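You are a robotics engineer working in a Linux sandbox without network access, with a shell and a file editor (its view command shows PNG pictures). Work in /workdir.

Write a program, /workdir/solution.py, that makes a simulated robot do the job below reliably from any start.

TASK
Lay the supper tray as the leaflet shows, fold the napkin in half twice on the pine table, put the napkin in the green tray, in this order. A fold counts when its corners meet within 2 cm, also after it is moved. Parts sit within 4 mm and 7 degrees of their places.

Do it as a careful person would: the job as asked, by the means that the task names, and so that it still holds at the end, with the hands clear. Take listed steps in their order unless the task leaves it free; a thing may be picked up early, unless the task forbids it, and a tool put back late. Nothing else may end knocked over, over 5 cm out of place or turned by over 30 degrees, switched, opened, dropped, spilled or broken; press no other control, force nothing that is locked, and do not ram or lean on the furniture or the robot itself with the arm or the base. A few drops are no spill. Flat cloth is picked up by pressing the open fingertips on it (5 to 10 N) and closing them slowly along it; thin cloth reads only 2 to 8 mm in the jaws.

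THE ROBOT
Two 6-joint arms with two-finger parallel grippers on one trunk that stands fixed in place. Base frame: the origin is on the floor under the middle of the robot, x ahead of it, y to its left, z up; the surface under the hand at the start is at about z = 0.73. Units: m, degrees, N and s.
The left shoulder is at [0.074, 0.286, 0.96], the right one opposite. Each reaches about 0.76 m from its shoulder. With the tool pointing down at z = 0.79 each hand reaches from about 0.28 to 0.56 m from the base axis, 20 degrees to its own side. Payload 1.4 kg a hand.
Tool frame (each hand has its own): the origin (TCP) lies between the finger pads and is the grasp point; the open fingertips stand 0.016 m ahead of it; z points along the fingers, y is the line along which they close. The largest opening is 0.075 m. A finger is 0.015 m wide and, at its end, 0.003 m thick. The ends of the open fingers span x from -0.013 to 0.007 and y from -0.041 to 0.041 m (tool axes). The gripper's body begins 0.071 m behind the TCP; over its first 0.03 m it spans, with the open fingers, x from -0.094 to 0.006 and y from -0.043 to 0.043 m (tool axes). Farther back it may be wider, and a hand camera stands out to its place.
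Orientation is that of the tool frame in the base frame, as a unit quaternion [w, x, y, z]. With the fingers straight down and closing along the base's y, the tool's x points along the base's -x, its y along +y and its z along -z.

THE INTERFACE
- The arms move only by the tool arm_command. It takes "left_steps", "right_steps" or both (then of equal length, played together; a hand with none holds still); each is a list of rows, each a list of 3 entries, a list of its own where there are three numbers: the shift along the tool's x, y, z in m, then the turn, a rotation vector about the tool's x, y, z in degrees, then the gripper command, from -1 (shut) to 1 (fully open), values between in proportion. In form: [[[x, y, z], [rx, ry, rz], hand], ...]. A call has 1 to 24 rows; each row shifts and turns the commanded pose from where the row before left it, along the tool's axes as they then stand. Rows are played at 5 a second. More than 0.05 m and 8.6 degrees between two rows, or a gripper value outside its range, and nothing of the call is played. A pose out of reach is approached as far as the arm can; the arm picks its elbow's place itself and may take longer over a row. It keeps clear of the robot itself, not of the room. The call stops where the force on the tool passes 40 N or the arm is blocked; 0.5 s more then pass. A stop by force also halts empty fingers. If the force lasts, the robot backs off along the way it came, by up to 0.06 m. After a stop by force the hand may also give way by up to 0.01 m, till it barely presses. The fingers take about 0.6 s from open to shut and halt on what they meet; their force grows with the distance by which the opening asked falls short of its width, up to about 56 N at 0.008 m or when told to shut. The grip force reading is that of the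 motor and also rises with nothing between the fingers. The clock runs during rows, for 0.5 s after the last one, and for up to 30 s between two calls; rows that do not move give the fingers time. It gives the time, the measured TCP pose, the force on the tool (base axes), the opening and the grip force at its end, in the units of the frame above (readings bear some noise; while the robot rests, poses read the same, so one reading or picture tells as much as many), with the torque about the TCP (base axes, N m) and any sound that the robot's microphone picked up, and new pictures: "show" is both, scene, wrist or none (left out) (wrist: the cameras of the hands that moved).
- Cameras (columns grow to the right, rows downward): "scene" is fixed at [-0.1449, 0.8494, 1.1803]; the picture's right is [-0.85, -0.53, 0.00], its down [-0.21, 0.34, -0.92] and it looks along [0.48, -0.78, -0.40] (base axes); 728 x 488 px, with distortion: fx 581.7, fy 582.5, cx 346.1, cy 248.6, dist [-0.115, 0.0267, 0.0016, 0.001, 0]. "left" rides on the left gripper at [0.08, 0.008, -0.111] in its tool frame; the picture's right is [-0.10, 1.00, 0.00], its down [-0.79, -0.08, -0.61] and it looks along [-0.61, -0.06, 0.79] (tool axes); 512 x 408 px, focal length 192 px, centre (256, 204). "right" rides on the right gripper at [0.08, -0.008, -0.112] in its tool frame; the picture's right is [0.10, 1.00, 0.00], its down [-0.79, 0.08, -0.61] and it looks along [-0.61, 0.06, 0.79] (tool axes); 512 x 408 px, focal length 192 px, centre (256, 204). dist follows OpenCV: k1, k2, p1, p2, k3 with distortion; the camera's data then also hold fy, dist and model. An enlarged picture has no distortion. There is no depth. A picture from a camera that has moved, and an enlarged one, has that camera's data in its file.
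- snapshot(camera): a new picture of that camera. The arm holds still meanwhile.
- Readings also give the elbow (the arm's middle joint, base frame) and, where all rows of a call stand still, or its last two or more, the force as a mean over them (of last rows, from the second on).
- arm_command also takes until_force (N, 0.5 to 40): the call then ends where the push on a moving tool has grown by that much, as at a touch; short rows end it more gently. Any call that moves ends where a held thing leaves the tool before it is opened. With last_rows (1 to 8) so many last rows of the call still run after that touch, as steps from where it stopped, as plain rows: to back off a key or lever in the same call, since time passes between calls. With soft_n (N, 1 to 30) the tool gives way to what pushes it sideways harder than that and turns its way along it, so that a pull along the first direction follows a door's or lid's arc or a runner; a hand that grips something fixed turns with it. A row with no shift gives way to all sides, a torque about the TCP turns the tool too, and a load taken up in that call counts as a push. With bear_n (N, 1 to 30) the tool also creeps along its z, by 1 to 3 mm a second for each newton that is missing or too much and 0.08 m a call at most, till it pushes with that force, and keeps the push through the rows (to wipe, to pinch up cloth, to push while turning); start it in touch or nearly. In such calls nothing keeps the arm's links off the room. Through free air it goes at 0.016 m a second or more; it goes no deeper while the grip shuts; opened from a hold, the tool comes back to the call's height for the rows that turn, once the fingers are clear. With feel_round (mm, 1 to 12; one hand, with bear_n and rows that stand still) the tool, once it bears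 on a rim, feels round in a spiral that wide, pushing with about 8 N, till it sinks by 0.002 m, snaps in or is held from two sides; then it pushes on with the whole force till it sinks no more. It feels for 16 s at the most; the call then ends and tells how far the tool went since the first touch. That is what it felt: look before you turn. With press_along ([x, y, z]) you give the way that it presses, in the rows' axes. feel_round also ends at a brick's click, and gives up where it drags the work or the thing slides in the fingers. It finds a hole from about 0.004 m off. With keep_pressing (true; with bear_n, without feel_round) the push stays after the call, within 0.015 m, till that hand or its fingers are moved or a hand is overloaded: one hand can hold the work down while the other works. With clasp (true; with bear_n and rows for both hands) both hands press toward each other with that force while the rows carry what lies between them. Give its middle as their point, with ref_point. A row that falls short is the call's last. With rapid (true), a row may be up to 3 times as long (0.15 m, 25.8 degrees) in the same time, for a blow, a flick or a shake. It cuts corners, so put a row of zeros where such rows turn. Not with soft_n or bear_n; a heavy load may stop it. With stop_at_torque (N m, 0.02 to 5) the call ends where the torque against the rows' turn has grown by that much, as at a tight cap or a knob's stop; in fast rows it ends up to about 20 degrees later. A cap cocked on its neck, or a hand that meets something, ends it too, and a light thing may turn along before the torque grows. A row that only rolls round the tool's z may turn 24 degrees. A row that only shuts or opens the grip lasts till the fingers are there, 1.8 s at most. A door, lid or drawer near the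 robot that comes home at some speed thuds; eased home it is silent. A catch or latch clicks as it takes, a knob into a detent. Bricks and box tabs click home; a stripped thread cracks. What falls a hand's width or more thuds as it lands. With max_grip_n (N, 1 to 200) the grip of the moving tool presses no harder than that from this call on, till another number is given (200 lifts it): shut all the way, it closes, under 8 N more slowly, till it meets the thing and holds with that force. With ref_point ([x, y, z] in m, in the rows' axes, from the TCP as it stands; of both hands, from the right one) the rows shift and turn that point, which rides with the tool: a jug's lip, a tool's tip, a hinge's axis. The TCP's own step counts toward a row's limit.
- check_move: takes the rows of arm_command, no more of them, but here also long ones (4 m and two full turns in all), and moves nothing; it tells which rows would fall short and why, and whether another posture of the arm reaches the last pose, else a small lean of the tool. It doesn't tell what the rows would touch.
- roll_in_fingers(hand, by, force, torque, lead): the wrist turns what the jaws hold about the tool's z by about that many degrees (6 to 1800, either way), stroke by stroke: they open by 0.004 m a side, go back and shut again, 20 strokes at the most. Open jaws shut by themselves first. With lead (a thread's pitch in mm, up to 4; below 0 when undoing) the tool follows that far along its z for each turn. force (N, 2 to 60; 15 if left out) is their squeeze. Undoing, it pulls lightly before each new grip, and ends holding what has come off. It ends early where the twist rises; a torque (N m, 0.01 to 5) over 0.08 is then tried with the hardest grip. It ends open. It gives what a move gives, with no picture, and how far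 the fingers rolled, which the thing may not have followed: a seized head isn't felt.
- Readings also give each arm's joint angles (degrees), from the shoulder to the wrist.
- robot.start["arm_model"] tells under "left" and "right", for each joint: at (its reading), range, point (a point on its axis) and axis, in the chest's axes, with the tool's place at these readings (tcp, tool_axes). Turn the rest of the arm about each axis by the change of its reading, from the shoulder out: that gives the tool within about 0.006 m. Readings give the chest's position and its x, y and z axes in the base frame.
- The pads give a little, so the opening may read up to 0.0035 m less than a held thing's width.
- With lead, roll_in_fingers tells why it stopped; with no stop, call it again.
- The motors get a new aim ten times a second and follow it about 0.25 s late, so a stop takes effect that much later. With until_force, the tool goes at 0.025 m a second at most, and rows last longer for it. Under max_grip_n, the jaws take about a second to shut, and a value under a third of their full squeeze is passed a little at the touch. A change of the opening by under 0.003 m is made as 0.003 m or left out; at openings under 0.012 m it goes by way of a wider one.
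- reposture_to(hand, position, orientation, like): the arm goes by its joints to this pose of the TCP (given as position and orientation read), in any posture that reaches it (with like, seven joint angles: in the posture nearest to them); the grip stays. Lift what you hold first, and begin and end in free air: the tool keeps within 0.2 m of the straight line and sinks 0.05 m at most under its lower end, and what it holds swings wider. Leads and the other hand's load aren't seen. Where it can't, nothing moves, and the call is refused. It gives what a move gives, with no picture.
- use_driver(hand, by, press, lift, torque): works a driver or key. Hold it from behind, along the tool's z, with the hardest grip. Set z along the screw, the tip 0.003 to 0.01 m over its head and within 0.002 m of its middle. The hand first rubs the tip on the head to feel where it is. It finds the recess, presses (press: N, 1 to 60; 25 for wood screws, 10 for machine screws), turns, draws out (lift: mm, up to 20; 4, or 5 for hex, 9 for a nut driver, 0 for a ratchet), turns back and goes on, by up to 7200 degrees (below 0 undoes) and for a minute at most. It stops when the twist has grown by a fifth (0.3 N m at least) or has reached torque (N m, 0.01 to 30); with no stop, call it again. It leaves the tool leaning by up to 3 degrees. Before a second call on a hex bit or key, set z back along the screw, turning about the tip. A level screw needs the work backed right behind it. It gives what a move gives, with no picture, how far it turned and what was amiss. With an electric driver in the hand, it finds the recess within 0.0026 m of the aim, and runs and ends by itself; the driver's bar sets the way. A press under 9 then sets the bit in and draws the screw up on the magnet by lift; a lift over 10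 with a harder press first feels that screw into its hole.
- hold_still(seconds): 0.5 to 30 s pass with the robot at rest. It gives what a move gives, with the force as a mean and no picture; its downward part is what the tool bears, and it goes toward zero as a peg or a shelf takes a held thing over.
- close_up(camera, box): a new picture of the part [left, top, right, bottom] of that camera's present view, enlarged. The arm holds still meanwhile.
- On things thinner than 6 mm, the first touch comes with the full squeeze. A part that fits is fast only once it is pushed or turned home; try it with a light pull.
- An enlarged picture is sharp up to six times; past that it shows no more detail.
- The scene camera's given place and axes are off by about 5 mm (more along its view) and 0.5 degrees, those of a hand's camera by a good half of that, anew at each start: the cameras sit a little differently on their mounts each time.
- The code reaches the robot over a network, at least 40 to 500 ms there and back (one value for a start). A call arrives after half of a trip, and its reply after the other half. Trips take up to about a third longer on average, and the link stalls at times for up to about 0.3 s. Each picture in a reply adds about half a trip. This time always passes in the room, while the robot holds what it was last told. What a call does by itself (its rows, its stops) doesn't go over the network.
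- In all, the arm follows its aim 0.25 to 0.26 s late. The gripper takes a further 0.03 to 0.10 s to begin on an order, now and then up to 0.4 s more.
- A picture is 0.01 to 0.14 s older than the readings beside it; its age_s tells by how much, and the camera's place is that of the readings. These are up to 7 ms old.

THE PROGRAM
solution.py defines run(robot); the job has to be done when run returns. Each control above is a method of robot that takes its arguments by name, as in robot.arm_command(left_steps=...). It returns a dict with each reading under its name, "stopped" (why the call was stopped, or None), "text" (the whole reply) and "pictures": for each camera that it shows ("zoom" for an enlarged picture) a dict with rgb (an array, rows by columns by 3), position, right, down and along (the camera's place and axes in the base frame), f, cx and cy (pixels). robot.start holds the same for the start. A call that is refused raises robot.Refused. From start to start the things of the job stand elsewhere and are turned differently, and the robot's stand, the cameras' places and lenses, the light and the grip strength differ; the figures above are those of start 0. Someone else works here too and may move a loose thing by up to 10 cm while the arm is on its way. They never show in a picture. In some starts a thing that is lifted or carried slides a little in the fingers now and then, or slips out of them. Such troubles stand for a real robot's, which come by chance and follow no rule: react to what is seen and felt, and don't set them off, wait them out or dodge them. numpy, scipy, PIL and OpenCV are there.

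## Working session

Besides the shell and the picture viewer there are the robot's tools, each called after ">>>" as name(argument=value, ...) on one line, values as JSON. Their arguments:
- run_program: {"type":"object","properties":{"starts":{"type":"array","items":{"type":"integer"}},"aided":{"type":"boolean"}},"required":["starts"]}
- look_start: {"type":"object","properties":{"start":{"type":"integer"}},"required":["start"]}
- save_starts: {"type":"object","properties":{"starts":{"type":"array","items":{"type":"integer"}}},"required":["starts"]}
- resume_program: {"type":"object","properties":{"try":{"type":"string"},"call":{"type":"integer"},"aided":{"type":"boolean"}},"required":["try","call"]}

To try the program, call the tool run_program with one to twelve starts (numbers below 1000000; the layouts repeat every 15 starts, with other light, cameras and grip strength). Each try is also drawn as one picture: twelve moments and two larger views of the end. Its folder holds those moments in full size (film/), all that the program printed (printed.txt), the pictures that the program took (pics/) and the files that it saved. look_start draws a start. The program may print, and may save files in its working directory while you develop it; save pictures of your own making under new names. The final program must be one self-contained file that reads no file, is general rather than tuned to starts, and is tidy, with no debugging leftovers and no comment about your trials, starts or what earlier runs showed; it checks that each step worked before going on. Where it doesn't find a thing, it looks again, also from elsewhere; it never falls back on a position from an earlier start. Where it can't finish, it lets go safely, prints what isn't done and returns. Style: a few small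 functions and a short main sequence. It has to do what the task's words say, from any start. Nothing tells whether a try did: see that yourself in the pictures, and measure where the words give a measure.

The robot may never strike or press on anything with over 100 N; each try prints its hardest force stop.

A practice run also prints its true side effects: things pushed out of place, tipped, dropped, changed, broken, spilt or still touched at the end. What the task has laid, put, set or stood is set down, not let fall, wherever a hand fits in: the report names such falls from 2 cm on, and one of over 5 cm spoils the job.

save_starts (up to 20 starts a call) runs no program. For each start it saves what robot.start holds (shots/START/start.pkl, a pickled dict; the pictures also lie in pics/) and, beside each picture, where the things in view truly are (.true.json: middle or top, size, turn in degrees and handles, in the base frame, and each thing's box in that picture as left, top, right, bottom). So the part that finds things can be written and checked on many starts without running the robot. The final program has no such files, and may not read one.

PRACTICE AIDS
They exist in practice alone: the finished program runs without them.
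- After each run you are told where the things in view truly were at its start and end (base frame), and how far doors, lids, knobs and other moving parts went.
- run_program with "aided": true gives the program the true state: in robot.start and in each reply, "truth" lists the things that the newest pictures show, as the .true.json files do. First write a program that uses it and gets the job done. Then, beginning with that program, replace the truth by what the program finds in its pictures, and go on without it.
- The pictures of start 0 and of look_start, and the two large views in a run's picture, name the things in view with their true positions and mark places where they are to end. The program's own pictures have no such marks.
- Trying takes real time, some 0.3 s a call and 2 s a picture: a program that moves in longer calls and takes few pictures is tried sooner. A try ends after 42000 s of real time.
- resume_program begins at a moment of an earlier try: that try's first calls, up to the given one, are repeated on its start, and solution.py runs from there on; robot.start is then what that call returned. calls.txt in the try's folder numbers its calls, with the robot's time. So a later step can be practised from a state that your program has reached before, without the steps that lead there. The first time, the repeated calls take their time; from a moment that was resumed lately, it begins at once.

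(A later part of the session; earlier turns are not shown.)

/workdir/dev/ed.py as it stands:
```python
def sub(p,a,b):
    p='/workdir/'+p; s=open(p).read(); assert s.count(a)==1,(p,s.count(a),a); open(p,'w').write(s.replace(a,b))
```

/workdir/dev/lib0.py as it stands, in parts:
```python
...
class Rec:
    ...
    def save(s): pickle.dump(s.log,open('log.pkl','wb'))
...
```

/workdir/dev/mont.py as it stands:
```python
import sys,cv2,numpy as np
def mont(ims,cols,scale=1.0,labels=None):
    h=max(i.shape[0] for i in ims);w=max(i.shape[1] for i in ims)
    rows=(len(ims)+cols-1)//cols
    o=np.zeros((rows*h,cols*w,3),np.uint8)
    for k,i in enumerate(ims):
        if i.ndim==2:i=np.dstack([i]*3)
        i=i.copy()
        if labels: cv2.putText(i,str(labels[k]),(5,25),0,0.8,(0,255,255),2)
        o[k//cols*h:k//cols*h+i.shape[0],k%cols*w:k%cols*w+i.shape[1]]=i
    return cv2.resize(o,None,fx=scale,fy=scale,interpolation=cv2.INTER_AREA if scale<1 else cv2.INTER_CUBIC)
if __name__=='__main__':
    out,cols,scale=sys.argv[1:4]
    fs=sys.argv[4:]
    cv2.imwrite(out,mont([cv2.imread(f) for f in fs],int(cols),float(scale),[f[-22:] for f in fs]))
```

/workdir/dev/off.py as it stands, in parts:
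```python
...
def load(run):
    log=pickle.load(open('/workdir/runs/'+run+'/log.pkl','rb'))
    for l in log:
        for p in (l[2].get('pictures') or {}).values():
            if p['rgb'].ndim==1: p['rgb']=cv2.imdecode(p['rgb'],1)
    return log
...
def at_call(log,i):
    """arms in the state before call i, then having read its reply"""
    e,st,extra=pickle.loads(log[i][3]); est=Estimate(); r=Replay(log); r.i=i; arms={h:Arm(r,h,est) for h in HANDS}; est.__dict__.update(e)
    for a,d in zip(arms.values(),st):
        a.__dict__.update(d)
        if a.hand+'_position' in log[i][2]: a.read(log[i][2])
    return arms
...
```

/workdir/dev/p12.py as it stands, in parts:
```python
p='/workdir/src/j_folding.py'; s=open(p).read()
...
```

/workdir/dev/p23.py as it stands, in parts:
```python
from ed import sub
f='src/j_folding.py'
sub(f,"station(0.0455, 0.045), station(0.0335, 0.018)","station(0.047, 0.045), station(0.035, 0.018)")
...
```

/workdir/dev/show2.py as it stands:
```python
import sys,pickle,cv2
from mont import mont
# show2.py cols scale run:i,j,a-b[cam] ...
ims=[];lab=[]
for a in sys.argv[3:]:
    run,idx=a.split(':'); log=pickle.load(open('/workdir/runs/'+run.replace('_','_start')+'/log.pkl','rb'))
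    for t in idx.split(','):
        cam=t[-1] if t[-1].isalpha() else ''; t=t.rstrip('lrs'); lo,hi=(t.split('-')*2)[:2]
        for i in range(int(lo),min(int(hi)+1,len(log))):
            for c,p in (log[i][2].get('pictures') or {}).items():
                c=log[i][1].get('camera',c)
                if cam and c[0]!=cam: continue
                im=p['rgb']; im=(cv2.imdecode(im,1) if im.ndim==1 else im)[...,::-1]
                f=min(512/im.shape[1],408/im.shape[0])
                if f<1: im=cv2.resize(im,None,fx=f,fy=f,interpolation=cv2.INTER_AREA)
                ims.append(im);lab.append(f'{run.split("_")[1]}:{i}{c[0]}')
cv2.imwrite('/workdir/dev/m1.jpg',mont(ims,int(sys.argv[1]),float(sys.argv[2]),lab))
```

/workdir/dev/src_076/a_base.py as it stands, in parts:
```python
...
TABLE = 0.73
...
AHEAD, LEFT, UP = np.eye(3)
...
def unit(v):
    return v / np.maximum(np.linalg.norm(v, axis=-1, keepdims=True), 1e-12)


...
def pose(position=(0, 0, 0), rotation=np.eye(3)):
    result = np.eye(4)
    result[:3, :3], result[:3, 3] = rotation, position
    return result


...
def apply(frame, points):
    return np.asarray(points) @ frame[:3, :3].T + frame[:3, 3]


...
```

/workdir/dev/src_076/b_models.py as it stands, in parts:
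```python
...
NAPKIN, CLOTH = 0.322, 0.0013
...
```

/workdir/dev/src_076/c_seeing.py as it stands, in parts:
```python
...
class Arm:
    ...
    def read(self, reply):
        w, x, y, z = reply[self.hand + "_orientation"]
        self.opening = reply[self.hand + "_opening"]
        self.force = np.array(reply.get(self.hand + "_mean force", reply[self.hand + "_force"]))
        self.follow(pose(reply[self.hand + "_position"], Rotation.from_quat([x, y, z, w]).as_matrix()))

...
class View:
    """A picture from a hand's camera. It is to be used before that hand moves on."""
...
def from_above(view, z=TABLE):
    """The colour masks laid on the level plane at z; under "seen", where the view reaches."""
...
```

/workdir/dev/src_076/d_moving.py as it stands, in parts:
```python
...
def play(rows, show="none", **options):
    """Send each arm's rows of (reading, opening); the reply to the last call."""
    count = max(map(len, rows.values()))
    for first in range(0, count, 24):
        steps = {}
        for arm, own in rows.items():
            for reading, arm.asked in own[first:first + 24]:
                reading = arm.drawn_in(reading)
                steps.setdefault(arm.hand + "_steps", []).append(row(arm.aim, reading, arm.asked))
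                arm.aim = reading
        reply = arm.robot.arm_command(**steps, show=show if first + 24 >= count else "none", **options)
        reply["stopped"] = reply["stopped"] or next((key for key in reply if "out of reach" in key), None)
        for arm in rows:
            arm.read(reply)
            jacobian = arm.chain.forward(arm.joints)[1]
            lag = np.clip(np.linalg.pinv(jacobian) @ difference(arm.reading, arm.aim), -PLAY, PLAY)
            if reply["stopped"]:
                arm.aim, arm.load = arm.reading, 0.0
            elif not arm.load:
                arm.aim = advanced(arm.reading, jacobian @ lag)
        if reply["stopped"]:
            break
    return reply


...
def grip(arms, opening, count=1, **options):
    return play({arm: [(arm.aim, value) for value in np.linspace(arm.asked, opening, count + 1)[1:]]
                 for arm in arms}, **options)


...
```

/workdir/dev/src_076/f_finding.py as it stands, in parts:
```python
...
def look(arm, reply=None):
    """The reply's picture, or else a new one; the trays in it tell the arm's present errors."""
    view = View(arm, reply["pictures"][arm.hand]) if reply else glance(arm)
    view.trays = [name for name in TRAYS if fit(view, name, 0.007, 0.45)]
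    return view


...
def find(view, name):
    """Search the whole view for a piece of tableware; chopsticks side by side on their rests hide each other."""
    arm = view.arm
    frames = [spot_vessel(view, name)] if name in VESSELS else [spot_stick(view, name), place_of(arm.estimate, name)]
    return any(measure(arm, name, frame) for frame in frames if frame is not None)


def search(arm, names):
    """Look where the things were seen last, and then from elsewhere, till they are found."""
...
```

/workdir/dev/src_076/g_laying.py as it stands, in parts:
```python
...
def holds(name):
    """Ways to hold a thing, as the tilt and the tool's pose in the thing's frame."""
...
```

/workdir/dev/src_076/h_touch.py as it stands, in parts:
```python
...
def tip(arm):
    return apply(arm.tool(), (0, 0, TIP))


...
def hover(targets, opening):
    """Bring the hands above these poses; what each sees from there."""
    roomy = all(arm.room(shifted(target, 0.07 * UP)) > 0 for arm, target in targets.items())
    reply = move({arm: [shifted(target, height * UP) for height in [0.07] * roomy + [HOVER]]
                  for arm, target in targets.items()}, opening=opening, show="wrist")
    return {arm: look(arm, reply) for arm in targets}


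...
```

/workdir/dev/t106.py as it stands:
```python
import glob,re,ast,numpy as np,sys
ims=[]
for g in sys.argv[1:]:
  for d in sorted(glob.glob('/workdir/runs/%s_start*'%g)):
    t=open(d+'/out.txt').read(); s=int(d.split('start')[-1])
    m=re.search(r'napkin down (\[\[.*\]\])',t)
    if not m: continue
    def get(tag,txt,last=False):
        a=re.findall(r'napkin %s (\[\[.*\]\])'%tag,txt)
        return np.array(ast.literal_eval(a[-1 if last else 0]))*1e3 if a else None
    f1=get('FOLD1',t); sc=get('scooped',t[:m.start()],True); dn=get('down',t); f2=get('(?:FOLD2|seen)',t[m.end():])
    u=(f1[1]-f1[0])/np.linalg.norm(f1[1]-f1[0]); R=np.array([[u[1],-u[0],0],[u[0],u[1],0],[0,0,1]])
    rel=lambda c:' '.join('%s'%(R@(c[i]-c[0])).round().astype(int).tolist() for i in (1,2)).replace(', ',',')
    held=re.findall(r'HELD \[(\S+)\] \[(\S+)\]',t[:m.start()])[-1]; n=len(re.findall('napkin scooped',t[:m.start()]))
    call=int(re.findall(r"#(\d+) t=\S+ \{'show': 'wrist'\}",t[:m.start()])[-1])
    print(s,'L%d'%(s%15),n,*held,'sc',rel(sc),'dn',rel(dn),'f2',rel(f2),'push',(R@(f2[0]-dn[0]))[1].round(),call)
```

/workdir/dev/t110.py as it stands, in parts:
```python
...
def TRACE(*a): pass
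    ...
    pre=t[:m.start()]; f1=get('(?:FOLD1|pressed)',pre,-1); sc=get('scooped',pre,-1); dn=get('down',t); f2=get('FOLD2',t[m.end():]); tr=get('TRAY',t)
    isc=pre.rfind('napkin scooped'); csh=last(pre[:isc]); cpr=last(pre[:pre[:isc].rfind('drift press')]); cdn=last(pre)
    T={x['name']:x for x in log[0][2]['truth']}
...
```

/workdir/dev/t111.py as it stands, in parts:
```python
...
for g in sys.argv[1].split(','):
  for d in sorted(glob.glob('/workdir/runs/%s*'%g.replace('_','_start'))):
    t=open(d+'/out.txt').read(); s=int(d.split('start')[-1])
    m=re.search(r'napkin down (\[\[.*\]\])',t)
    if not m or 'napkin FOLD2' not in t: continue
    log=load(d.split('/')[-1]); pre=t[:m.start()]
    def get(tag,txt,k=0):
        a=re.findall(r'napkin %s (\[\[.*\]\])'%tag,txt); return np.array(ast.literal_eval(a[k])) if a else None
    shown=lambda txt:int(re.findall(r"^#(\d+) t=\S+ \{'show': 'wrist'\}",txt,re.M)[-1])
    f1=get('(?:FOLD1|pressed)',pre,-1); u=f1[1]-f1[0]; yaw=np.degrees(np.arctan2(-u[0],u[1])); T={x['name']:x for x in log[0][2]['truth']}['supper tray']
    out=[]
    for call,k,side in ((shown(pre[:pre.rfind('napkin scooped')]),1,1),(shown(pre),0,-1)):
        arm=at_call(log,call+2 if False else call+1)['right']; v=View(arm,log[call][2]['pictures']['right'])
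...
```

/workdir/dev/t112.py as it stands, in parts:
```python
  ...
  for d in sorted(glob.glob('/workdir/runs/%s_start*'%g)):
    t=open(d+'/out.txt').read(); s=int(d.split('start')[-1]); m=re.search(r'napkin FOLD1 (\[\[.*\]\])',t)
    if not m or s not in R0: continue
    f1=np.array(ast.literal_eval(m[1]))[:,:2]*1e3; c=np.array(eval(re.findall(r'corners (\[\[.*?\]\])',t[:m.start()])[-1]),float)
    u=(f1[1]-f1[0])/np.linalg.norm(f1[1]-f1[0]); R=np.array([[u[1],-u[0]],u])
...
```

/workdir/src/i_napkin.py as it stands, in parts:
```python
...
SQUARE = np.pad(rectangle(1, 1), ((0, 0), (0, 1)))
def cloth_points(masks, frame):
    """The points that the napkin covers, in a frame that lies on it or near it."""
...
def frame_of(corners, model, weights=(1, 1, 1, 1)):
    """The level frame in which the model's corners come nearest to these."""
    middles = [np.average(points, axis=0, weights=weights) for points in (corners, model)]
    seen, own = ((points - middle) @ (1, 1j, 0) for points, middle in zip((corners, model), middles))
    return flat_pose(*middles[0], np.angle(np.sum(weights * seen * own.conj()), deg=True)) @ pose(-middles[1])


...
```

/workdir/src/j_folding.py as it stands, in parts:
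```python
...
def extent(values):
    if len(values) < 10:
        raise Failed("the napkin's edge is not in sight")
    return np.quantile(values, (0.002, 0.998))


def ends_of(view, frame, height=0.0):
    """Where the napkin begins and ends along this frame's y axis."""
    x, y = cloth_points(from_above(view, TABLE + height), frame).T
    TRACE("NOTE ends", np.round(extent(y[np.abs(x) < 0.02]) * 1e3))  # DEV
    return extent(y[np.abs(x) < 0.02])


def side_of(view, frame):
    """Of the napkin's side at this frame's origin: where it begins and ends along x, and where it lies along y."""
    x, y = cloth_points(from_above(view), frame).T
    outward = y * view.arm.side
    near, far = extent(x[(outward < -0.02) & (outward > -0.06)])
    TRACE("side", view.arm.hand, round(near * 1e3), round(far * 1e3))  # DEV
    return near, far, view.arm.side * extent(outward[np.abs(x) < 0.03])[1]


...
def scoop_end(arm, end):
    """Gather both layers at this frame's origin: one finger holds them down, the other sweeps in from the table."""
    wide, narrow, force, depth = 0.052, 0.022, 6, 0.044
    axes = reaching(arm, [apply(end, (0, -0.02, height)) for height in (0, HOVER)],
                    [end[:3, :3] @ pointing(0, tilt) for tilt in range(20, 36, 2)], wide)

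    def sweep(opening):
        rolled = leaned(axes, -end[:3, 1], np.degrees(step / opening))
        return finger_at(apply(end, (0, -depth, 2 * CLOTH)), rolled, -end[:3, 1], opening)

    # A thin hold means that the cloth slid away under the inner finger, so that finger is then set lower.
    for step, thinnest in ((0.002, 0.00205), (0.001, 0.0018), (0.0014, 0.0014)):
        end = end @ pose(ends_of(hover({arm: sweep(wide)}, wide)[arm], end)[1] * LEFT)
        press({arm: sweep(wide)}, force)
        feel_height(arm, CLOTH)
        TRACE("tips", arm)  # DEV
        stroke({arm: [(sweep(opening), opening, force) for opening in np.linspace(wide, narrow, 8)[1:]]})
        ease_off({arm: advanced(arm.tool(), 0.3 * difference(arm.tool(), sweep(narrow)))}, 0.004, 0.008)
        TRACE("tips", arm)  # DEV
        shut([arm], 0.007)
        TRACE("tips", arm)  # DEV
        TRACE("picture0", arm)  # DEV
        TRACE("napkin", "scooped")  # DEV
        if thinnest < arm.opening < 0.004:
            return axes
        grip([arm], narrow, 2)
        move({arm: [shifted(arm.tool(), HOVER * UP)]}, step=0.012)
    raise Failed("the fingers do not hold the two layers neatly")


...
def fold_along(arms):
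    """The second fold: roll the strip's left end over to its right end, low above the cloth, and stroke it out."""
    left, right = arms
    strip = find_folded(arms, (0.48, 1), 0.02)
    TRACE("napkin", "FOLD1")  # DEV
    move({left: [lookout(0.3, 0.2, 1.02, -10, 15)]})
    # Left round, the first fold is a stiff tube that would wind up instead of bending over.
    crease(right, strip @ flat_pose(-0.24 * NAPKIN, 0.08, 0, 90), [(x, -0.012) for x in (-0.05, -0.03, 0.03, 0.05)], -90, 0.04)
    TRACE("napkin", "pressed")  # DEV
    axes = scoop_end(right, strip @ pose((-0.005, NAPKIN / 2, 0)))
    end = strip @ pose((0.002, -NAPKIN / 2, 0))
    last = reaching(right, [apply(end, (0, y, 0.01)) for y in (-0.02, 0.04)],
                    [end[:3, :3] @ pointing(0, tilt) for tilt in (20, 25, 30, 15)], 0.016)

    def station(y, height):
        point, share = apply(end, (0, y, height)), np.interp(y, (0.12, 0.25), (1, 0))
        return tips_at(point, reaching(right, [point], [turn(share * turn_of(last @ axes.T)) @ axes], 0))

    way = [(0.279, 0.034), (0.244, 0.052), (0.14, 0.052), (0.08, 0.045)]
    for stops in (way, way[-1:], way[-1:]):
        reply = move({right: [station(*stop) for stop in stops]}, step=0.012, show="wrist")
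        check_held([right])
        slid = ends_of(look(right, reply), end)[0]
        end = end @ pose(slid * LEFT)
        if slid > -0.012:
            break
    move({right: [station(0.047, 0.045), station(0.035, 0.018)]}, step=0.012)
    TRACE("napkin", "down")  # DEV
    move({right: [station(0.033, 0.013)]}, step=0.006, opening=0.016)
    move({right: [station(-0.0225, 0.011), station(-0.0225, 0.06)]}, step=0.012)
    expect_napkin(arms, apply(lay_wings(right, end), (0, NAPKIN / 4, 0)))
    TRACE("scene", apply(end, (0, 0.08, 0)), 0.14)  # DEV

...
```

```bash
cd /workdir/dev; cat > t113.py <<'E'
from off import *
import re,ast,glob
VERB[0]=False
rows=[]
for g in sys.argv[1].split(','):
  for d in sorted(glob.glob('/workdir/runs/%s*'%g.replace('_','_start'))):
    t=open(d+'/out.txt').read(); s=int(d.split('start')[-1])
    m=re.search(r'napkin down (\[\[.*\]\])',t)
    if not m or 'napkin FOLD2' not in t: continue
    log=load(d.split('/')[-1]); pre=t[:m.start()]
    def get(tag,txt,k=0):
        a=re.findall(r'napkin %s (\[\[.*\]\])'%tag,txt); return np.array(ast.literal_eval(a[k])) if a else None
    shown=lambda txt:int(re.findall(r"^#(\d+) t=\S+ \{'show': 'wrist'\}",txt,re.M)[-1]); last=lambda txt:int(re.findall(r'^#(\d+) t=',txt,re.M)[-1])
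    i=pre.find('napkin FOLD1'); cs=np.pad(np.array(eval(re.findall(r'corners (\[\[.*?\]\])',pre[:i])[-1]))/1e3,((0,0),(0,1)))+TABLE*UP
    strip=frame_of(cs,SQUARE*(.48,1,0)*NAPKIN/2); isc=pre.rfind('napkin scooped'); out=[]
    for call,side,tips in ((shown(pre[:isc]),1,[last(pre[:pre[:isc].rfind('drift press')]),last(pre[:isc])]),(shown(pre),-1,[last(pre)])):
        arm=at_call(log,call+1)['right']; v=View(arm,log[call][2]['pictures']['right']); end=strip@pose((0,side*NAPKIN/2,0))
        x,y=cloth_points(from_above(v),end).T; edge=extent(y[np.abs(x)<.02])[int(side>0)]
        hem=extent(x[np.abs(y-edge+side*.025)<.01])[1]
        for c in tips: p=apply(np.linalg.inv(end),tip(at_call(log,c+1 if log[c+1][0]!='arm_command' else c)['right'])); out+=[p[0],p[0]-hem,p[1]-edge]
    f1=get('(?:FOLD1|pressed)',pre,-1); u=unit((f1[1]-f1[0])*[1,1,0]); R=np.array([[u[1],-u[0],0],[u[0],u[1],0],[0,0,1]]); f2=get('FOLD2',t); tr=get('TRAY',t)
    mx=np.linalg.norm(tr[:,None]-tr,axis=2).max() if tr is not None else 0
    v=np.r_[out,(R@(f2[1]-f2[0]))[:2],(R@(f2[2]-f2[0]))[:2],mx]*1e3
    print(s,'press %3.0f %3.0f %3.0f shut %3.0f %3.0f %3.0f down %3.0f %3.0f %3.0f c1 %3.0f %3.0f c2 %3.0f %3.0f | %2.0f'%tuple(v)); rows.append(np.r_[s,v])
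np.save('r113.npy',rows)
E
python3 t113.py 038,042,058,076; python3 - <<'E'
import numpy as np
np.set_printoptions(linewidth=200,suppress=True,precision=2)
r=np.load('/workdir/dev/r113.npy'); r=r[(abs(r[:,10])<15)&(abs(r[:,11]+4)<12)&~np.isin(r[:,0],[250,231])]; print(len(r),r.mean(0),r.std(0))
def fit(name,y,*X):
    A=np.c_[np.array(X).T,np.ones(len(r))]; w=np.linalg.lstsq(A,y,rcond=None)[0]; print(name,w,'res %.1f of %.1f'%((A@w-y).std(),y.std()))
fit('c1x press',r[:,10],r[:,8]-r[:,2]); fit('c1x shut',r[:,10],r[:,8]-r[:,5]); fit('c1x sep',r[:,10],r[:,8],r[:,5],r[:,2])
fit('c1y',r[:,11],r[:,10],r[:,9],r[:,6]);fit('c1y',r[:,11],r[:,10],r[:,9],r[:,3]); fit('c2y',r[:,13],r[:,10],r[:,9],r[:,6])
ok=(r[:,14]>0)&(r[:,14]<30); r=r[ok]; fit('max',r[:,14],r[:,10],r[:,11],r[:,13]); fit('max',r[:,14],r[:,10])
E
```

```text
196 press  -1 -78 -18 shut  -0 -77 -29 down   9 -69  31 c1   5  -8 c2   6   1 |  0
197 press  -3 -82 -16 shut  -4 -83 -24 down   8 -65  34 c1  10  -2 c2   9   9 | 58
198 press  -2 -79 -17 shut  -4 -81 -24 down   9 -72  36 c1   4  -2 c2  -1   7 | 14
200 press  -1 -76 -20 shut  -2 -78 -28 down  10 -74  34 c1  -3  -7 c2 -10   5 | 15
201 press   3 -75 -18 shut   2 -76 -29 down   9 -71  32 c1  -0  -8 c2   1   4 | 18
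203 press  -1 -79 -18 shut  -1 -80 -26 down   8 -68  32 c1   3  -6 c2   1   7 | 17
205 press  -2 -78 -13 shut  -6 -82 -22 down   8 -70  39 c1   6   4 c2  -0   9 | 15
207 press   1 -74 -18 shut   2 -73 -31 down  10 -68  31 c1   5  -4 c2   2   7 | 17
208 press  -3 -80 -15 shut  -4 -81 -24 down   9 -69  35 c1   8  -0 c2   4  10 | 16
209 press  -1 -74 -17 shut  -3 -77 -26 down  10 -71  35 c1   6  -3 c2   3   8 | 15
210 press  -1 -69 -20 shut   3 -66 -29 down   9 -67  33 c1   0  -7 c2  -2   8 | 15
211 press  -1 -82 -17 shut  -1 -81 -28 down   8 -70  32 c1   6  -5 c2   5   6 | 15
212 press   1 -79 -21 shut   0 -80 -28 down   8 -72  32 c1  -1 -10 c2  -3  13 | 22
213 press  -2 -81 -14 shut  -5 -84 -24 down   9 -69  34 c1   6  -3 c2   0   9 | 19
216 press  -0 -72 -20 shut  -0 -72 -31 down  10 -68  33 c1  -6 -33 c2 -16 -32 | 40
218 press  -1 -84 -17 shut  -3 -86 -27 down   9 -67  34 c1   8  -1 c2   1   7 | 18
219 press   2 -79 -19 shut   1 -80 -29 down   8 -73  31 c1   6  -7 c2   5  -2 | 21
220 press  -1 -73 -21 shut  -3 -75 -27 down   9 -69  33 c1   5  -8 c2  -7   9 | 22
223 press  -1 -81 -16 shut  -4 -83 -27 down   8 -70  32 c1   4  -5 c2   2   5 | 15
227 press   1 -80 -19 shut   1 -80 -30 down   9 -69  34 c1  -2 -34 c2 -10 -35 | 34
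229 press   0 -86 -19 shut  -0 -87 -28 down   9 -71  33 c1   2  -5 c2  -2  13 | 17
230 press  -8 -84 -19 shut  -7 -83 -26 down   6 -73  33 c1 -12  63 c2 -14  75 |  0
231 press  -4 -76 -17 shut  -5 -77 -26 down   3 -74  35 c1  -5  11 c2 -26   5 | 28
234 press  -8 -75 -17 shut  -5 -72 -28 down   2 -80  36 c1  -7  -7 c2 -10  12 | 22
235 press  -6 -83 -20 shut  -9 -86 -27 down   4 -74  36 c1   5  -0 c2   3   9 | 15
237 press  -5 -73 -22 shut  -4 -72 -32 down   4 -72  33 c1   1  -6 c2  -2   2 | 14
242 press  -5 -81 -19 shut  -5 -81 -28 down   4 -74  32 c1  -1 -10 c2  -1   3 | 19
244 press  -4 -77 -20 shut  -6 -78 -32 down   3 -76  34 c1 -59  64 c2 -47  89 |  0
245 press  -6 -86 -17 shut  -9 -89 -26 down   5 -76  35 c1   1  -3 c2   4  12 | 20
250 press  -6 -69 -22 shut  -7 -70 -32 down   5 -75  35 c1  -9   1 c2 -45   2 | 36
257 press  -3 -78 -17 shut  -4 -79 -26 down   2 -77  32 c1  -5  -9 c2  -7   2 | 13
260 press  -3 -80 -18 shut  -2 -79 -25 down   3 -75  35 c1  -5  -5 c2  -3  -0 |  5
261 press  -5 -81 -18 shut  -4 -81 -27 down   4 -79  34 c1  -6  -6 c2  -9   5 | 14
264 press  -7 -87 -18 shut  -9 -90 -27 down   4 -74  34 c1  12  -0 c2  10  11 | 26
265 press  -6 -79 -21 shut  -8 -81 -31 down   2 -74  36 c1   2  -5 c2   9  15 | 24
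272 press  -4 -79 -15 shut  -4 -80 -23 down   3 -77  34 c1  -6  -8 c2 -12   6 | 14
275 press  -9 -88 -19 shut -11 -89 -24 down   3 -74  37 c1   9   2 c2   4  13 | 21
276 press  -6 -83 -18 shut  -7 -84 -26 down   2 -76  36 c1   4  -2 c2  -0   6 | 11
279 press  -5 -77 -20 shut  -2 -74 -29 down   2 -74  35 c1  -3  -5 c2  -6   6 | 10
280 press  -4 -80 -20 shut  -3 -78 -26 down   4 -75  37 c1 -34  10 c2  -3  17 | 15
287 press  -6 -83 -19 shut  -6 -82 -25 down  -1 -79  35 c1 -10  -9 c2 -13   0 | 15
34 [231.41  -2.83 -79.45 -18.05  -3.56 -80.18 -26.85   6.2  -72.29  33.88   2.09  -4.68  -0.59   6.97  17.35] [27.93  2.87  4.14  1.95  3.3   5.14  2.25  3.08  3.65  1.76  5.23  3.36  5.85  4.13  8.57]
c1x press [ 0.8  -3.63] res 3.5 of 5.2
c1x shut [ 0.68 -3.24] res 3.4 of 5.2
c1x sep [ 1.03 -0.78  0.37 43.92] res 2.9 of 5.2
c1y [  0.4    1.26   0.06 -46.63] res 1.1 of 3.4
c1y [  0.39   1.24   0.19 -44.17] res 1.1 of 3.4
c2y [  0.27   1.03  -0.31 -36.66] res 3.6 of 4.1
max [ 0.45 -0.71  0.61  8.2 ] res 2.8 of 4.1
max [ 0.32 16.07] res 3.8 of 4.1
```

```bash
cd /workdir/dev; cat > p26.py <<'E'
from ed import sub
f='src/j_folding.py'
sub(f,'''def side_of(view, frame):''','''def end_of_strip(view, frame, side):
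    """How far the middle of the strip's left (1) or right (-1) end lies from this frame's origin."""
    x, y = cloth_points(from_above(view), frame).T
    edge = extent(y[np.abs(x) < 0.02])[int(side > 0)]
    hem = extent(x[np.abs(y - edge + side * 0.025) < 0.01])[1]
    TRACE("NOTE end", round((hem - NAPKIN / 4) * 1e3), round(edge * 1e3))  # DEV
    return np.array([np.clip(hem - NAPKIN / 4, -0.015, 0.015), edge, 0])


def side_of(view, frame):''')
sub(f,'''    """Gather both layers at this frame's origin: one finger holds them down, the other sweeps in from the table."""
''','''    """Gather both layers at this frame's origin: one finger holds them down, the other sweeps in from the table.

    It tells the hand's axes, and how far beyond the strip's middle line the hand holds.
    """
''')
sub(f,'''    for step, thinnest in ((0.002, 0.00205), (0.001, 0.0018), (0.0014, 0.0014)):
        end = end @ pose(ends_of(hover({arm: sweep(wide)}, wide)[arm], end)[1] * LEFT)
''','''    for step, thinnest, straight_hem in ((0.002, 0.00205, 1), (0.001, 0.0018, 0), (0.0014, 0.0014, 0)):
        end = end @ pose(end_of_strip(hover({arm: sweep(wide)}, wide)[arm], end, 1) * (straight_hem, 1, 1))
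''')
sub(f,'''            return axes
        grip([arm], narrow, 2)''','''            return axes, (tip(arm) - end[:3, 3]) @ end[:3, 0]
        grip([arm], narrow, 2)''')
sub(f,'''    axes = scoop_end(right, strip @ pose((-0.005, NAPKIN / 2, 0)))
    end = strip @ pose((0.002, -NAPKIN / 2, 0))
''','''    axes, beyond = scoop_end(right, strip @ pose(NAPKIN / 2 * LEFT))
    end = strip @ pose(-NAPKIN / 2 * LEFT)
''')
sub(f,"point, share = apply(end, (0, y, height)), np.interp","point, share = apply(end, (beyond + 0.003, y, height)), np.interp")
sub(f,'''        slid = ends_of(look(right, reply), end)[0]
        end = end @ pose(slid * LEFT)
        if slid > -0.012:''','''        slid = end_of_strip(look(right, reply), end, -1)
        end = end @ pose(slid)
        if slid[1] > -0.012:''')
E
python3 p26.py; grep -n "napkin scooped" -A60 ../runs/076_start280/out.txt | grep -v "fit \|reaching\|drift\|NOTE above" | cut -c1-170 | tail -48
```

```text
569:  napkin scooped [[0.659, -0.287, 0.731], [0.575, -0.035, 0.773], [0.575, 0.028, 0.731], [0.66, -0.282, 0.731]] 0.773 0.5
575-#253 t=322.7 {'show': 'wrist'}  r24 [ 0.565 -0.23   0.787] F[0.0, -0.7, 0.0] o=2.6 g=58
576-   NOTE ends [ 10. 180.]
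579-#254 t=324.6   r5 [ 0.575 -0.262  0.763] F[1.7, 0.6, 0.1] o=2.6 g=58
580-  napkin down [[0.66, -0.29, 0.731], [0.606, -0.276, 0.733], [0.619, -0.209, 0.736], [0.66, -0.282, 0.731]] 0.78 0.26
582-#255 t=325.9   r1 [ 0.576 -0.263  0.758] F[-0.2, 0.1, -0.6] o=15.6 g=0
585-#256 t=328.9   r10 [ 0.583 -0.315  0.795] F[-4.9, 0.8, 0.3] o=15.6 g=0
587-#257 t=330.7 {'show': 'wrist'}  r6 [ 0.573 -0.258  0.829] F[-0.3, -0.7, -0.1] o=15.6 g=0
588-   NOTE ends [ -4. 166.]
589-   NOTE gaps []
590-  napkin wings [[0.66, -0.29, 0.731], [0.625, -0.287, 0.733], [0.654, -0.274, 0.758], [0.66, -0.282, 0.731]] 0.758 0.27
591-#258 close_up {'camera': 'scene', 'box': [262, 205, 370, 277]}
592-#259 t=334.1 {'show': 'wrist'}  l11 [0.364 0.063 1.025] F[-0.4, 0.7, -0.2] o=75.0 g=0 r11 [ 0.365 -0.244  1.025] F[0.8, 1.2, 0.3] o=74.8 g=0
597-   corners [[650, -111], [482, -152], [511, -320], [689, -277]] [1, 1, 1, 1]
598-  napkin seen [[0.66, -0.29, 0.731], [0.625, -0.287, 0.733], [0.654, -0.274, 0.758], [0.66, -0.282, 0.731]] 0.758 0.27
599-  napkin FOLD2 [[0.66, -0.29, 0.731], [0.625, -0.287, 0.733], [0.654, -0.274, 0.758], [0.66, -0.282, 0.731]] 0.758 0.27
601-#260 t=338.3 {'show': 'wrist'}  r15 [ 0.565 -0.164  0.802] F[-0.4, 0.2, 0.0] o=13.8 g=0
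602-   NOTE ends [-161.    1.]
604-#261 t=339.6   r2 [ 0.603 -0.153  0.788] F[-2.7, -0.2, -0.2] o=13.8 g=0
606-#262 t=340.7 {'max_grip_n': 200}  r2 [ 0.602 -0.154  0.767] F[0.0, 0.1, 0.0] o=13.8 g=0
608-#263 t=342.6   r6 [ 0.6   -0.155  0.743] F[-4.3, -0.3, 8.7] o=13.8 g=0
612-#264 t=344.3   r5 [ 0.6   -0.154  0.775] F[1.9, 1.0, -0.3] o=13.8 g=0
614-#265 t=345.7   r3 [ 0.527 -0.174  0.78 ] F[2.8, 0.8, 0.0] o=13.8 g=0
616-#266 t=346.6 {'max_grip_n': 200}  r1 [ 0.526 -0.172  0.772] F[-1.6, -1.2, 0.4] o=13.8 g=0
618-#267 t=348.5   r6 [ 0.525 -0.174  0.747] F[-3.5, -1.4, 8.2] o=13.8 g=0
622-#268 t=350.2   r5 [ 0.526 -0.173  0.786] F[-0.2, 0.0, -0.8] o=13.8 g=0
624-#269 t=351.3   r2 [ 0.563 -0.164  0.786] F[-2.9, -1.1, -0.8] o=13.8 g=0
626-#270 t=352.2 {'max_grip_n': 200}  r1 [ 0.568 -0.162  0.776] F[-1.0, -0.7, -0.5] o=13.8 g=0
628-#271 t=353.1 {'max_grip_n': 200}  r1 [ 0.564 -0.164  0.766] F[-4.1, -0.4, 1.4] o=13.8 g=0
```

```bash
cd /workdir/dev; python3 show2.py 3 1.15 076_280:249-253,257,258,259r
```

```text
(no output)
```

View /workdir/dev/m1.jpg

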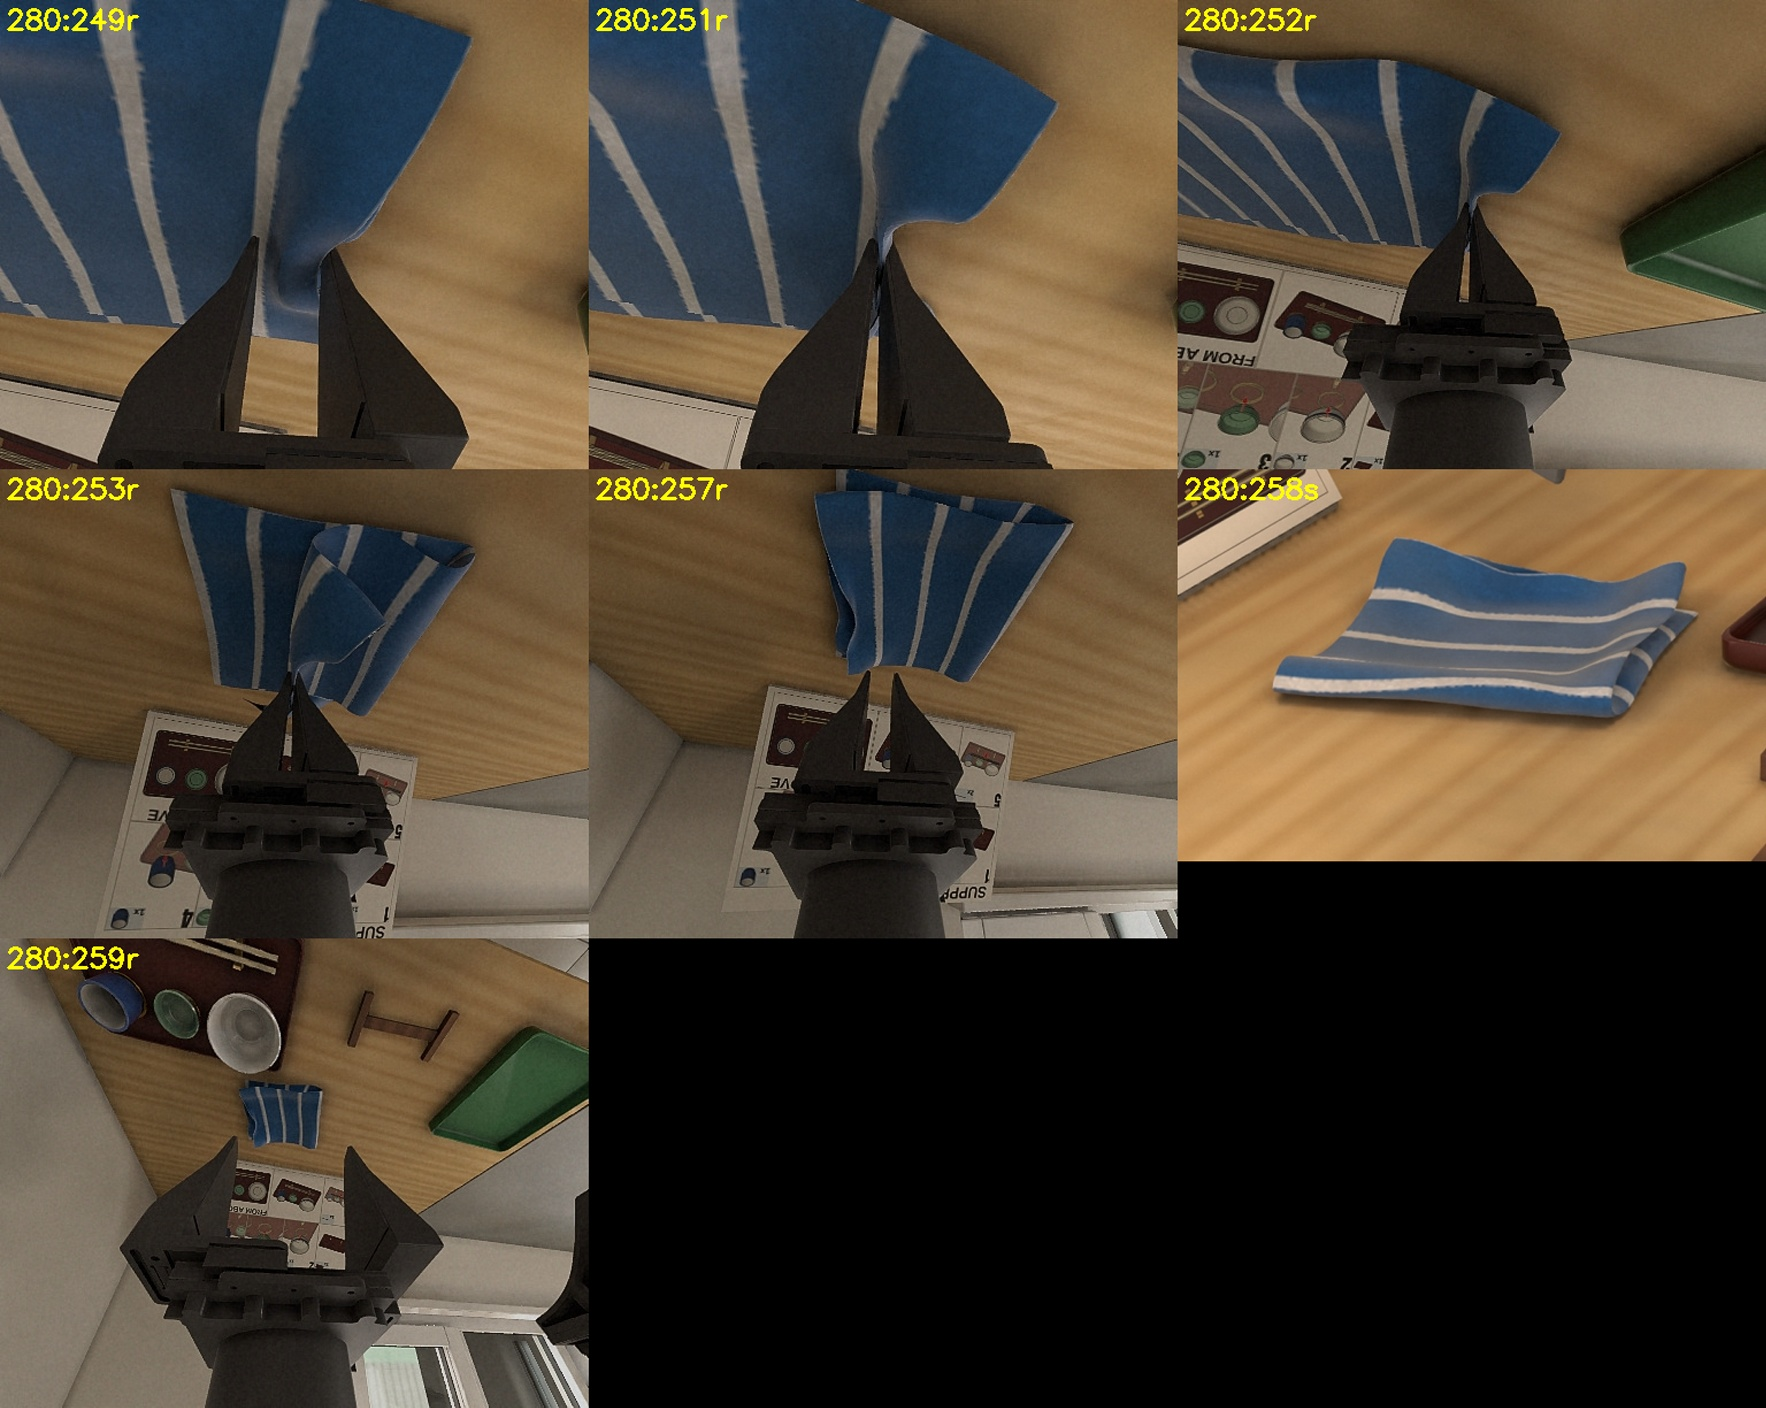

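```bash
cd /workdir/dev; python3 t106.py 035 036 038 042 058 076 | cut -c1-150; cat > t114.py <<'E'
import glob,re,ast,numpy as np,sys
for g in sys.argv[1:]:
  for d in sorted(glob.glob('/workdir/runs/%s_start*'%g)):
    t=open(d+'/out.txt').read(); o=[]
    for m in re.finditer(r'HELD \[(\S+)\] \[(\S+)\][^\n]*\n(?:#[^\n]*\n)*  napkin scooped (\[\[.*\]\])',t):
        c=np.array(ast.literal_eval(m[3])); o.append('%s/%s z%d,%d'%(m[1],m[2],round(c[1,2]*1e3-730),round(c[2,2]*1e3-730)))
    if len(o)>1 or (o and 'z1,1' not in o[0] and 'z2,1' not in o[0]): print(d[-3:],o)
E
python3 t114.py 038 042 058 076
```

```text
165 L0 1 2.7 7.2 sc [-32,318,12] [-30,322,-1] dn [-32,80,33] [-33,82,8] f2 [-1,-7,-1] [-4,2,7] push 0.0 234
167 L2 1 2.5 9.2 sc [-16,319,3] [-24,316,-1] dn [-13,74,27] [-21,68,14] f2 [-1,-10,0] [-8,1,11] push 0.0 307
168 L3 1 2.8 6.5 sc [-18,322,0] [-23,322,0] dn [-20,86,29] [-28,86,19] f2 [-2,-4,1] [-6,6,3] push -1.0 235
169 L4 1 1.6 8.5 sc [-10,323,1] [-11,327,0] dn [-33,95,2] [55,187,0] f2 [-60,62,1] [66,148,0] push -1.0 273
170 L5 1 2.2 9.1 sc [-12,317,9] [-29,316,17] dn [-24,6,23] [-24,53,27] f2 [-16,-1,1] [-28,11,14] push 0.0 286
171 L6 1 2.7 6.3 sc [-15,321,-1] [-17,321,-1] dn [-11,78,21] [-16,76,11] f2 [0,-8,0] [-2,2,2] push 0.0 233
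172 L7 1 2.3 6.8 sc [-25,320,2] [-19,315,-1] dn [-23,62,1] [-31,63,1] f2 [-22,60,1] [-23,39,1] push 0.0 329
174 L9 1 2.4 10.4 sc [-19,316,13] [-26,322,4] dn [-10,45,29] [-20,67,6] f2 [-17,-12,-1] [-19,4,10] push 0.0 285
176 L11 1 2.8 7.0 sc [-19,283,46] [-24,324,0] dn [-58,28,2] [-35,86,7] f2 [-56,26,2] [-7,11,27] push 0.0 246
177 L12 1 2.2 10.8 sc [-22,322,-1] [-28,323,-1] dn [-20,86,34] [-33,86,18] f2 [5,-4,1] [-1,6,2] push 0.0 279
178 L13 1 2.6 5.8 sc [-18,322,0] [-28,325,0] dn [-15,84,23] [-23,83,17] f2 [3,-6,0] [-3,6,8] push 0.0 290
180 L0 1 2.5 8.7 sc [-22,320,0] [-23,323,-1] dn [-21,85,31] [-24,86,17] f2 [4,-6,1] [1,6,5] push 0.0 236
181 L1 1 2.4 7.8 sc [-20,321,-1] [-26,323,-1] dn [-16,84,28] [-28,86,14] f2 [5,-6,1] [4,4,3] push -1.0 236
182 L2 2 2.0 11.1 sc [-33,313,1] [-37,318,0] dn [-42,86,20] [-35,80,7] f2 [0,-10,0] [-13,4,3] push 0.0 251
184 L4 2 2.3 5.9 sc [-33,315,1] [-32,316,0] dn [-44,86,25] [-40,86,17] f2 [-3,-12,0] [-7,2,3] push 0.0 294
185 L5 1 2.6 5.5 sc [-15,322,-1] [-18,323,-1] dn [-20,84,29] [-28,83,8] f2 [0,-6,0] [-3,2,2] push 0.0 225
186 L6 1 2.6 10.3 sc [-15,320,0] [-15,322,-1] dn [-19,85,18] [-18,86,12] f2 [1,-1,1] [0,9,2] push 0.0 247
187 L7 1 2.7 6.8 sc [-13,323,-1] [-17,323,-1] dn [-15,86,24] [-19,84,15] f2 [6,-4,1] [3,8,10] push 0.0 266
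189 L9 2 2.4 10.2 sc [-13,322,-1] [-19,324,-1] dn [-12,82,25] [-19,82,11] f2 [6,-4,2] [3,6,3] push 0.0 248
190 L10 1 2.1 8.0 sc [-3,318,15] [-51,328,2] dn [0,18,27] [-40,65,23] f2 [4,10,1] [-37,15,26] push 1.0 272
191 L11 1 2.4 6.9 sc [-18,322,-1] [-25,324,-1] dn [-17,88,26] [-25,86,15] f2 [8,-2,1] [2,9,6] push 0.0 248
196 L1 1 2.8 7.2 sc [-15,321,-1] [-19,323,-1] dn [-17,82,26] [-23,84,14] f2 [5,-8,1] [6,1,3] push 0.0 265
197 L2 1 2.6 8.0 sc [-15,319,0] [-14,319,0] dn [-22,90,16] [-20,92,14] f2 [10,-2,0] [9,9,1] push 0.0 239
198 L3 1 2.6 5.3 sc [-18,322,0] [-21,323,0] dn [-19,90,27] [-26,88,17] f2 [4,-2,0] [-1,7,4] push 0.0 301
200 L5 1 3.0 7.9 sc [-22,322,1] [-31,321,-1] dn [-14,74,22] [-21,70,10] f2 [-3,-7,-1] [-10,5,12] push 0.0 257
201 L6 1 2.5 7.7 sc [-16,318,1] [-13,318,0] dn [-18,81,28] [-17,80,16] f2 [0,-8,0] [1,4,2] push 0.0 383
203 L8 1 2.3 10.2 sc [-17,322,-1] [-18,325,-1] dn [-19,85,28] [-19,83,12] f2 [3,-6,0] [1,7,3] push 0.0 233
205 L10 1 2.2 6.5 sc [-20,318,17] [-29,321,0] dn [-12,78,44] [-23,85,14] f2 [6,4,3] [0,9,5] push 0.0 369
207 L12 1 2.9 9.6 sc [-14,323,-1] [-17,325,-1] dn [-15,84,26] [-19,85,17] f2 [5,-4,1] [2,7,8] push 0.0 270
208 L13 1 2.7 5.9 sc [-18,322,-1] [-22,324,-1] dn [-20,91,31] [-24,89,15] f2 [8,0,1] [4,10,3] push 0.0 318
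209 L14 1 2.4 8.7 sc [-26,320,0] [-25,321,-1] dn [-26,85,16] [-25,85,12] f2 [6,-3,2] [3,8,6] push 1.0 235
210 L0 2 2.7 17.7 sc [-25,314,12] [-27,314,6] dn [-22,81,18] [-22,79,14] f2 [0,-7,1] [-2,8,15] push 0.0 245
211 L1 1 2.3 6.5 sc [-17,322,-1] [-19,324,-1] dn [-24,90,26] [-25,87,10] f2 [6,-5,2] [5,6,3] push 0.0 347
212 L2 1 2.7 8.4 sc [-16,321,0] [-21,322,0] dn [-13,75,36] [-19,77,17] f2 [-1,-10,0] [-3,13,12] push 1.0 339
213 L3 1 2.7 6.2 sc [-28,321,0] [-28,323,-1] dn [-31,89,23] [-29,88,16] f2 [6,-3,1] [0,9,4] push 1.0 249
216 L6 2 2.3 7.9 sc [-20,312,24] [-27,320,0] dn [-24,78,38] [-36,81,7] f2 [-6,-33,0] [-16,-32,16] push -2.0 306
218 L8 1 2.7 10.1 sc [-20,322,-1] [-28,324,-1] dn [-22,89,32] [-34,88,9] f2 [8,-1,1] [1,7,3] push 0.0 233
219 L9 1 2.7 6.1 sc [-15,321,0] [-17,325,-1] dn [-19,85,29] [-21,83,10] f2 [6,-7,1] [5,-2,3] push -0.0 242
220 L10 1 2.4 8.7 sc [-19,316,0] [-32,325,1] dn [-28,84,14] [-25,81,8] f2 [5,-8,0] [-7,9,4] push 0.0 294
223 L13 1 2.5 6.9 sc [-17,322,-1] [-19,324,-1] dn [-20,87,28] [-23,85,6] f2 [4,-5,1] [2,5,3] push 0.0 290
227 L2 1 2.3 8.5 sc [-27,319,1] [-26,323,-1] dn [-32,82,20] [-31,84,13] f2 [-2,-34,-1] [-10,-35,3] push 0.0 266
229 L4 1 2.6 7.8 sc [-14,322,-1] [-17,324,-1] dn [-17,84,18] [-14,78,9] f2 [2,-5,1] [-2,13,13] push 0.0 351
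230 L5 1 2.6 5.0 sc [-19,323,-1] [-22,325,-1] dn [-19,85,25] [-19,86,14] f2 [-13,63,31] [-15,75,14] push -38.0 341
231 L6 1 2.1 6.1 sc [-14,318,13] [-42,328,0] dn [-8,25,32] [-32,69,19] f2 [-5,11,2] [-26,5,8] push -0.0 257
234 L9 2 2.4 14.2 sc [-29,317,14] [-40,315,9] dn [-20,80,26] [-37,84,19] f2 [-7,-7,0] [-10,12,9] push 0.0 296
235 L10 1 2.7 6.5 sc [-20,321,-1] [-23,325,-1] dn [-24,95,17] [-25,92,4] f2 [5,0,1] [3,9,3] push 0.0 274
237 L12 2 3.0 8.4 sc [-22,316,1] [-26,319,-1] dn [-17,82,28] [-22,81,11] f2 [1,-6,1] [-2,2,3] push 0.0 281
242 L2 1 2.2 9.5 sc [-20,320,2] [-19,323,0] dn [-21,83,26] [-25,85,15] f2 [-1,-10,0] [-1,3,7] push 0.0 350
244 L4 2 2.0 7.9 sc [-16,306,32] [-21,319,2] dn [-43,86,38] [-49,91,5] f2 [-59,63,33] [-48,88,13] push 0.0 429
245 L5 1 3.2 5.7 sc [-27,321,0] [-21,323,-1] dn [-27,85,15] [-17,85,7] f2 [1,-3,1] [4,12,4] push 0.0 356
250 L10 2 2.3 7.4 sc [-26,310,25] [-71,314,5] dn [-10,22,43] [-56,66,22] f2 [-9,1,1] [-45,0,10] push 0.0 280
257 L2 1 2.4 8.1 sc [-17,322,-1] [-20,323,-1] dn [-23,82,24] [-25,79,11] f2 [-4,-9,0] [-7,2,2] push 0.0 256
260 L5 1 2.8 5.7 sc [-18,322,0] [-17,324,-1] dn [-25,88,21] [-24,85,2] f2 [-5,-5,0] [-3,0,2] push -0.0 266
261 L6 1 2.6 6.4 sc [-22,315,21] [-29,322,-1] dn [-24,73,49] [-38,85,14] f2 [-6,-6,0] [-9,5,4] push 0.0 258
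264 L9 1 2.7 8.4 sc [-19,322,0] [-20,325,-1] dn [-28,98,22] [-28,100,12] f2 [12,0,0] [10,11,2] push 0.0 279
265 L10 2 2.4 6.6 sc [-30,317,0] [-18,321,0] dn [-27,86,15] [-6,83,15] f2 [2,-5,0] [9,15,3] push 0.0 272
272 L2 1 3.2 6.5 sc [-21,319,-1] [-27,319,-1] dn [-22,80,20] [-27,76,12] f2 [-6,-8,-1] [-12,6,2] push 0.0 257
275 L5 1 2.8 6.0 sc [-13,323,-1] [-21,325,-1] dn [-5,84,24] [-10,82,11] f2 [9,2,0] [3,13,4] push 0.0 299
276 L6 1 2.8 7.3 sc [-16,321,-1] [-23,324,-1] dn [-19,88,28] [-28,88,18] f2 [4,-2,1] [-1,6,2] push 0.0 293
279 L9 2 2.9 13.6 sc [-21,319,1] [-21,323,-1] dn [-18,82,17] [-16,77,3] f2 [-3,-5,0] [-6,6,9] push 0.0 269
280 L10 1 2.7 5.7 sc [-30,264,42] [-17,326,0] dn [-50,25,2] [-23,88,5] f2 [-34,10,2] [-3,17,27] push 0.0 253
287 L2 1 2.7 7.2 sc [-26,320,0] [-26,321,-1] dn [-35,81,12] [-34,82,10] f2 [-10,-9,0] [-13,0,7] push 0.0 257
199 ['5.6/8.5 z35,6', '5.3/6.8 z34,6', '5.3/5.2 z34,5']
200 ['3.0/7.9 z3,1']
205 ['2.2/6.5 z18,1']
210 ['10.5/4.4 z24,1', '2.7/17.7 z14,8']
214 ['5.7/9.7 z37,6', '5.2/7.8 z37,5', '5.2/9.1 z35,5']
216 ['8.4/11.0 z16,1', '2.3/7.9 z25,1']
220 ['2.4/8.7 z1,2']
227 ['2.3/8.5 z3,1']
231 ['2.1/6.1 z14,1']
234 ['1.6/8.6 z1,4', '2.4/14.2 z15,10']
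237 ['6.8/5.0 z2,1', '3.0/8.4 z3,1']
242 ['2.2/9.5 z3,1']
244 ['2.0/9.4 z28,2', '2.0/7.9 z34,4']
250 ['1.5/8.7 z14,2', '2.3/7.4 z26,6']
261 ['2.6/6.4 z23,1']
265 ['7.8/6.3 z2,1', '2.4/6.6 z1,1']
279 ['7.2/4.9 z1,1', '2.9/13.6 z3,1']
280 ['2.7/5.7 z43,1']
```

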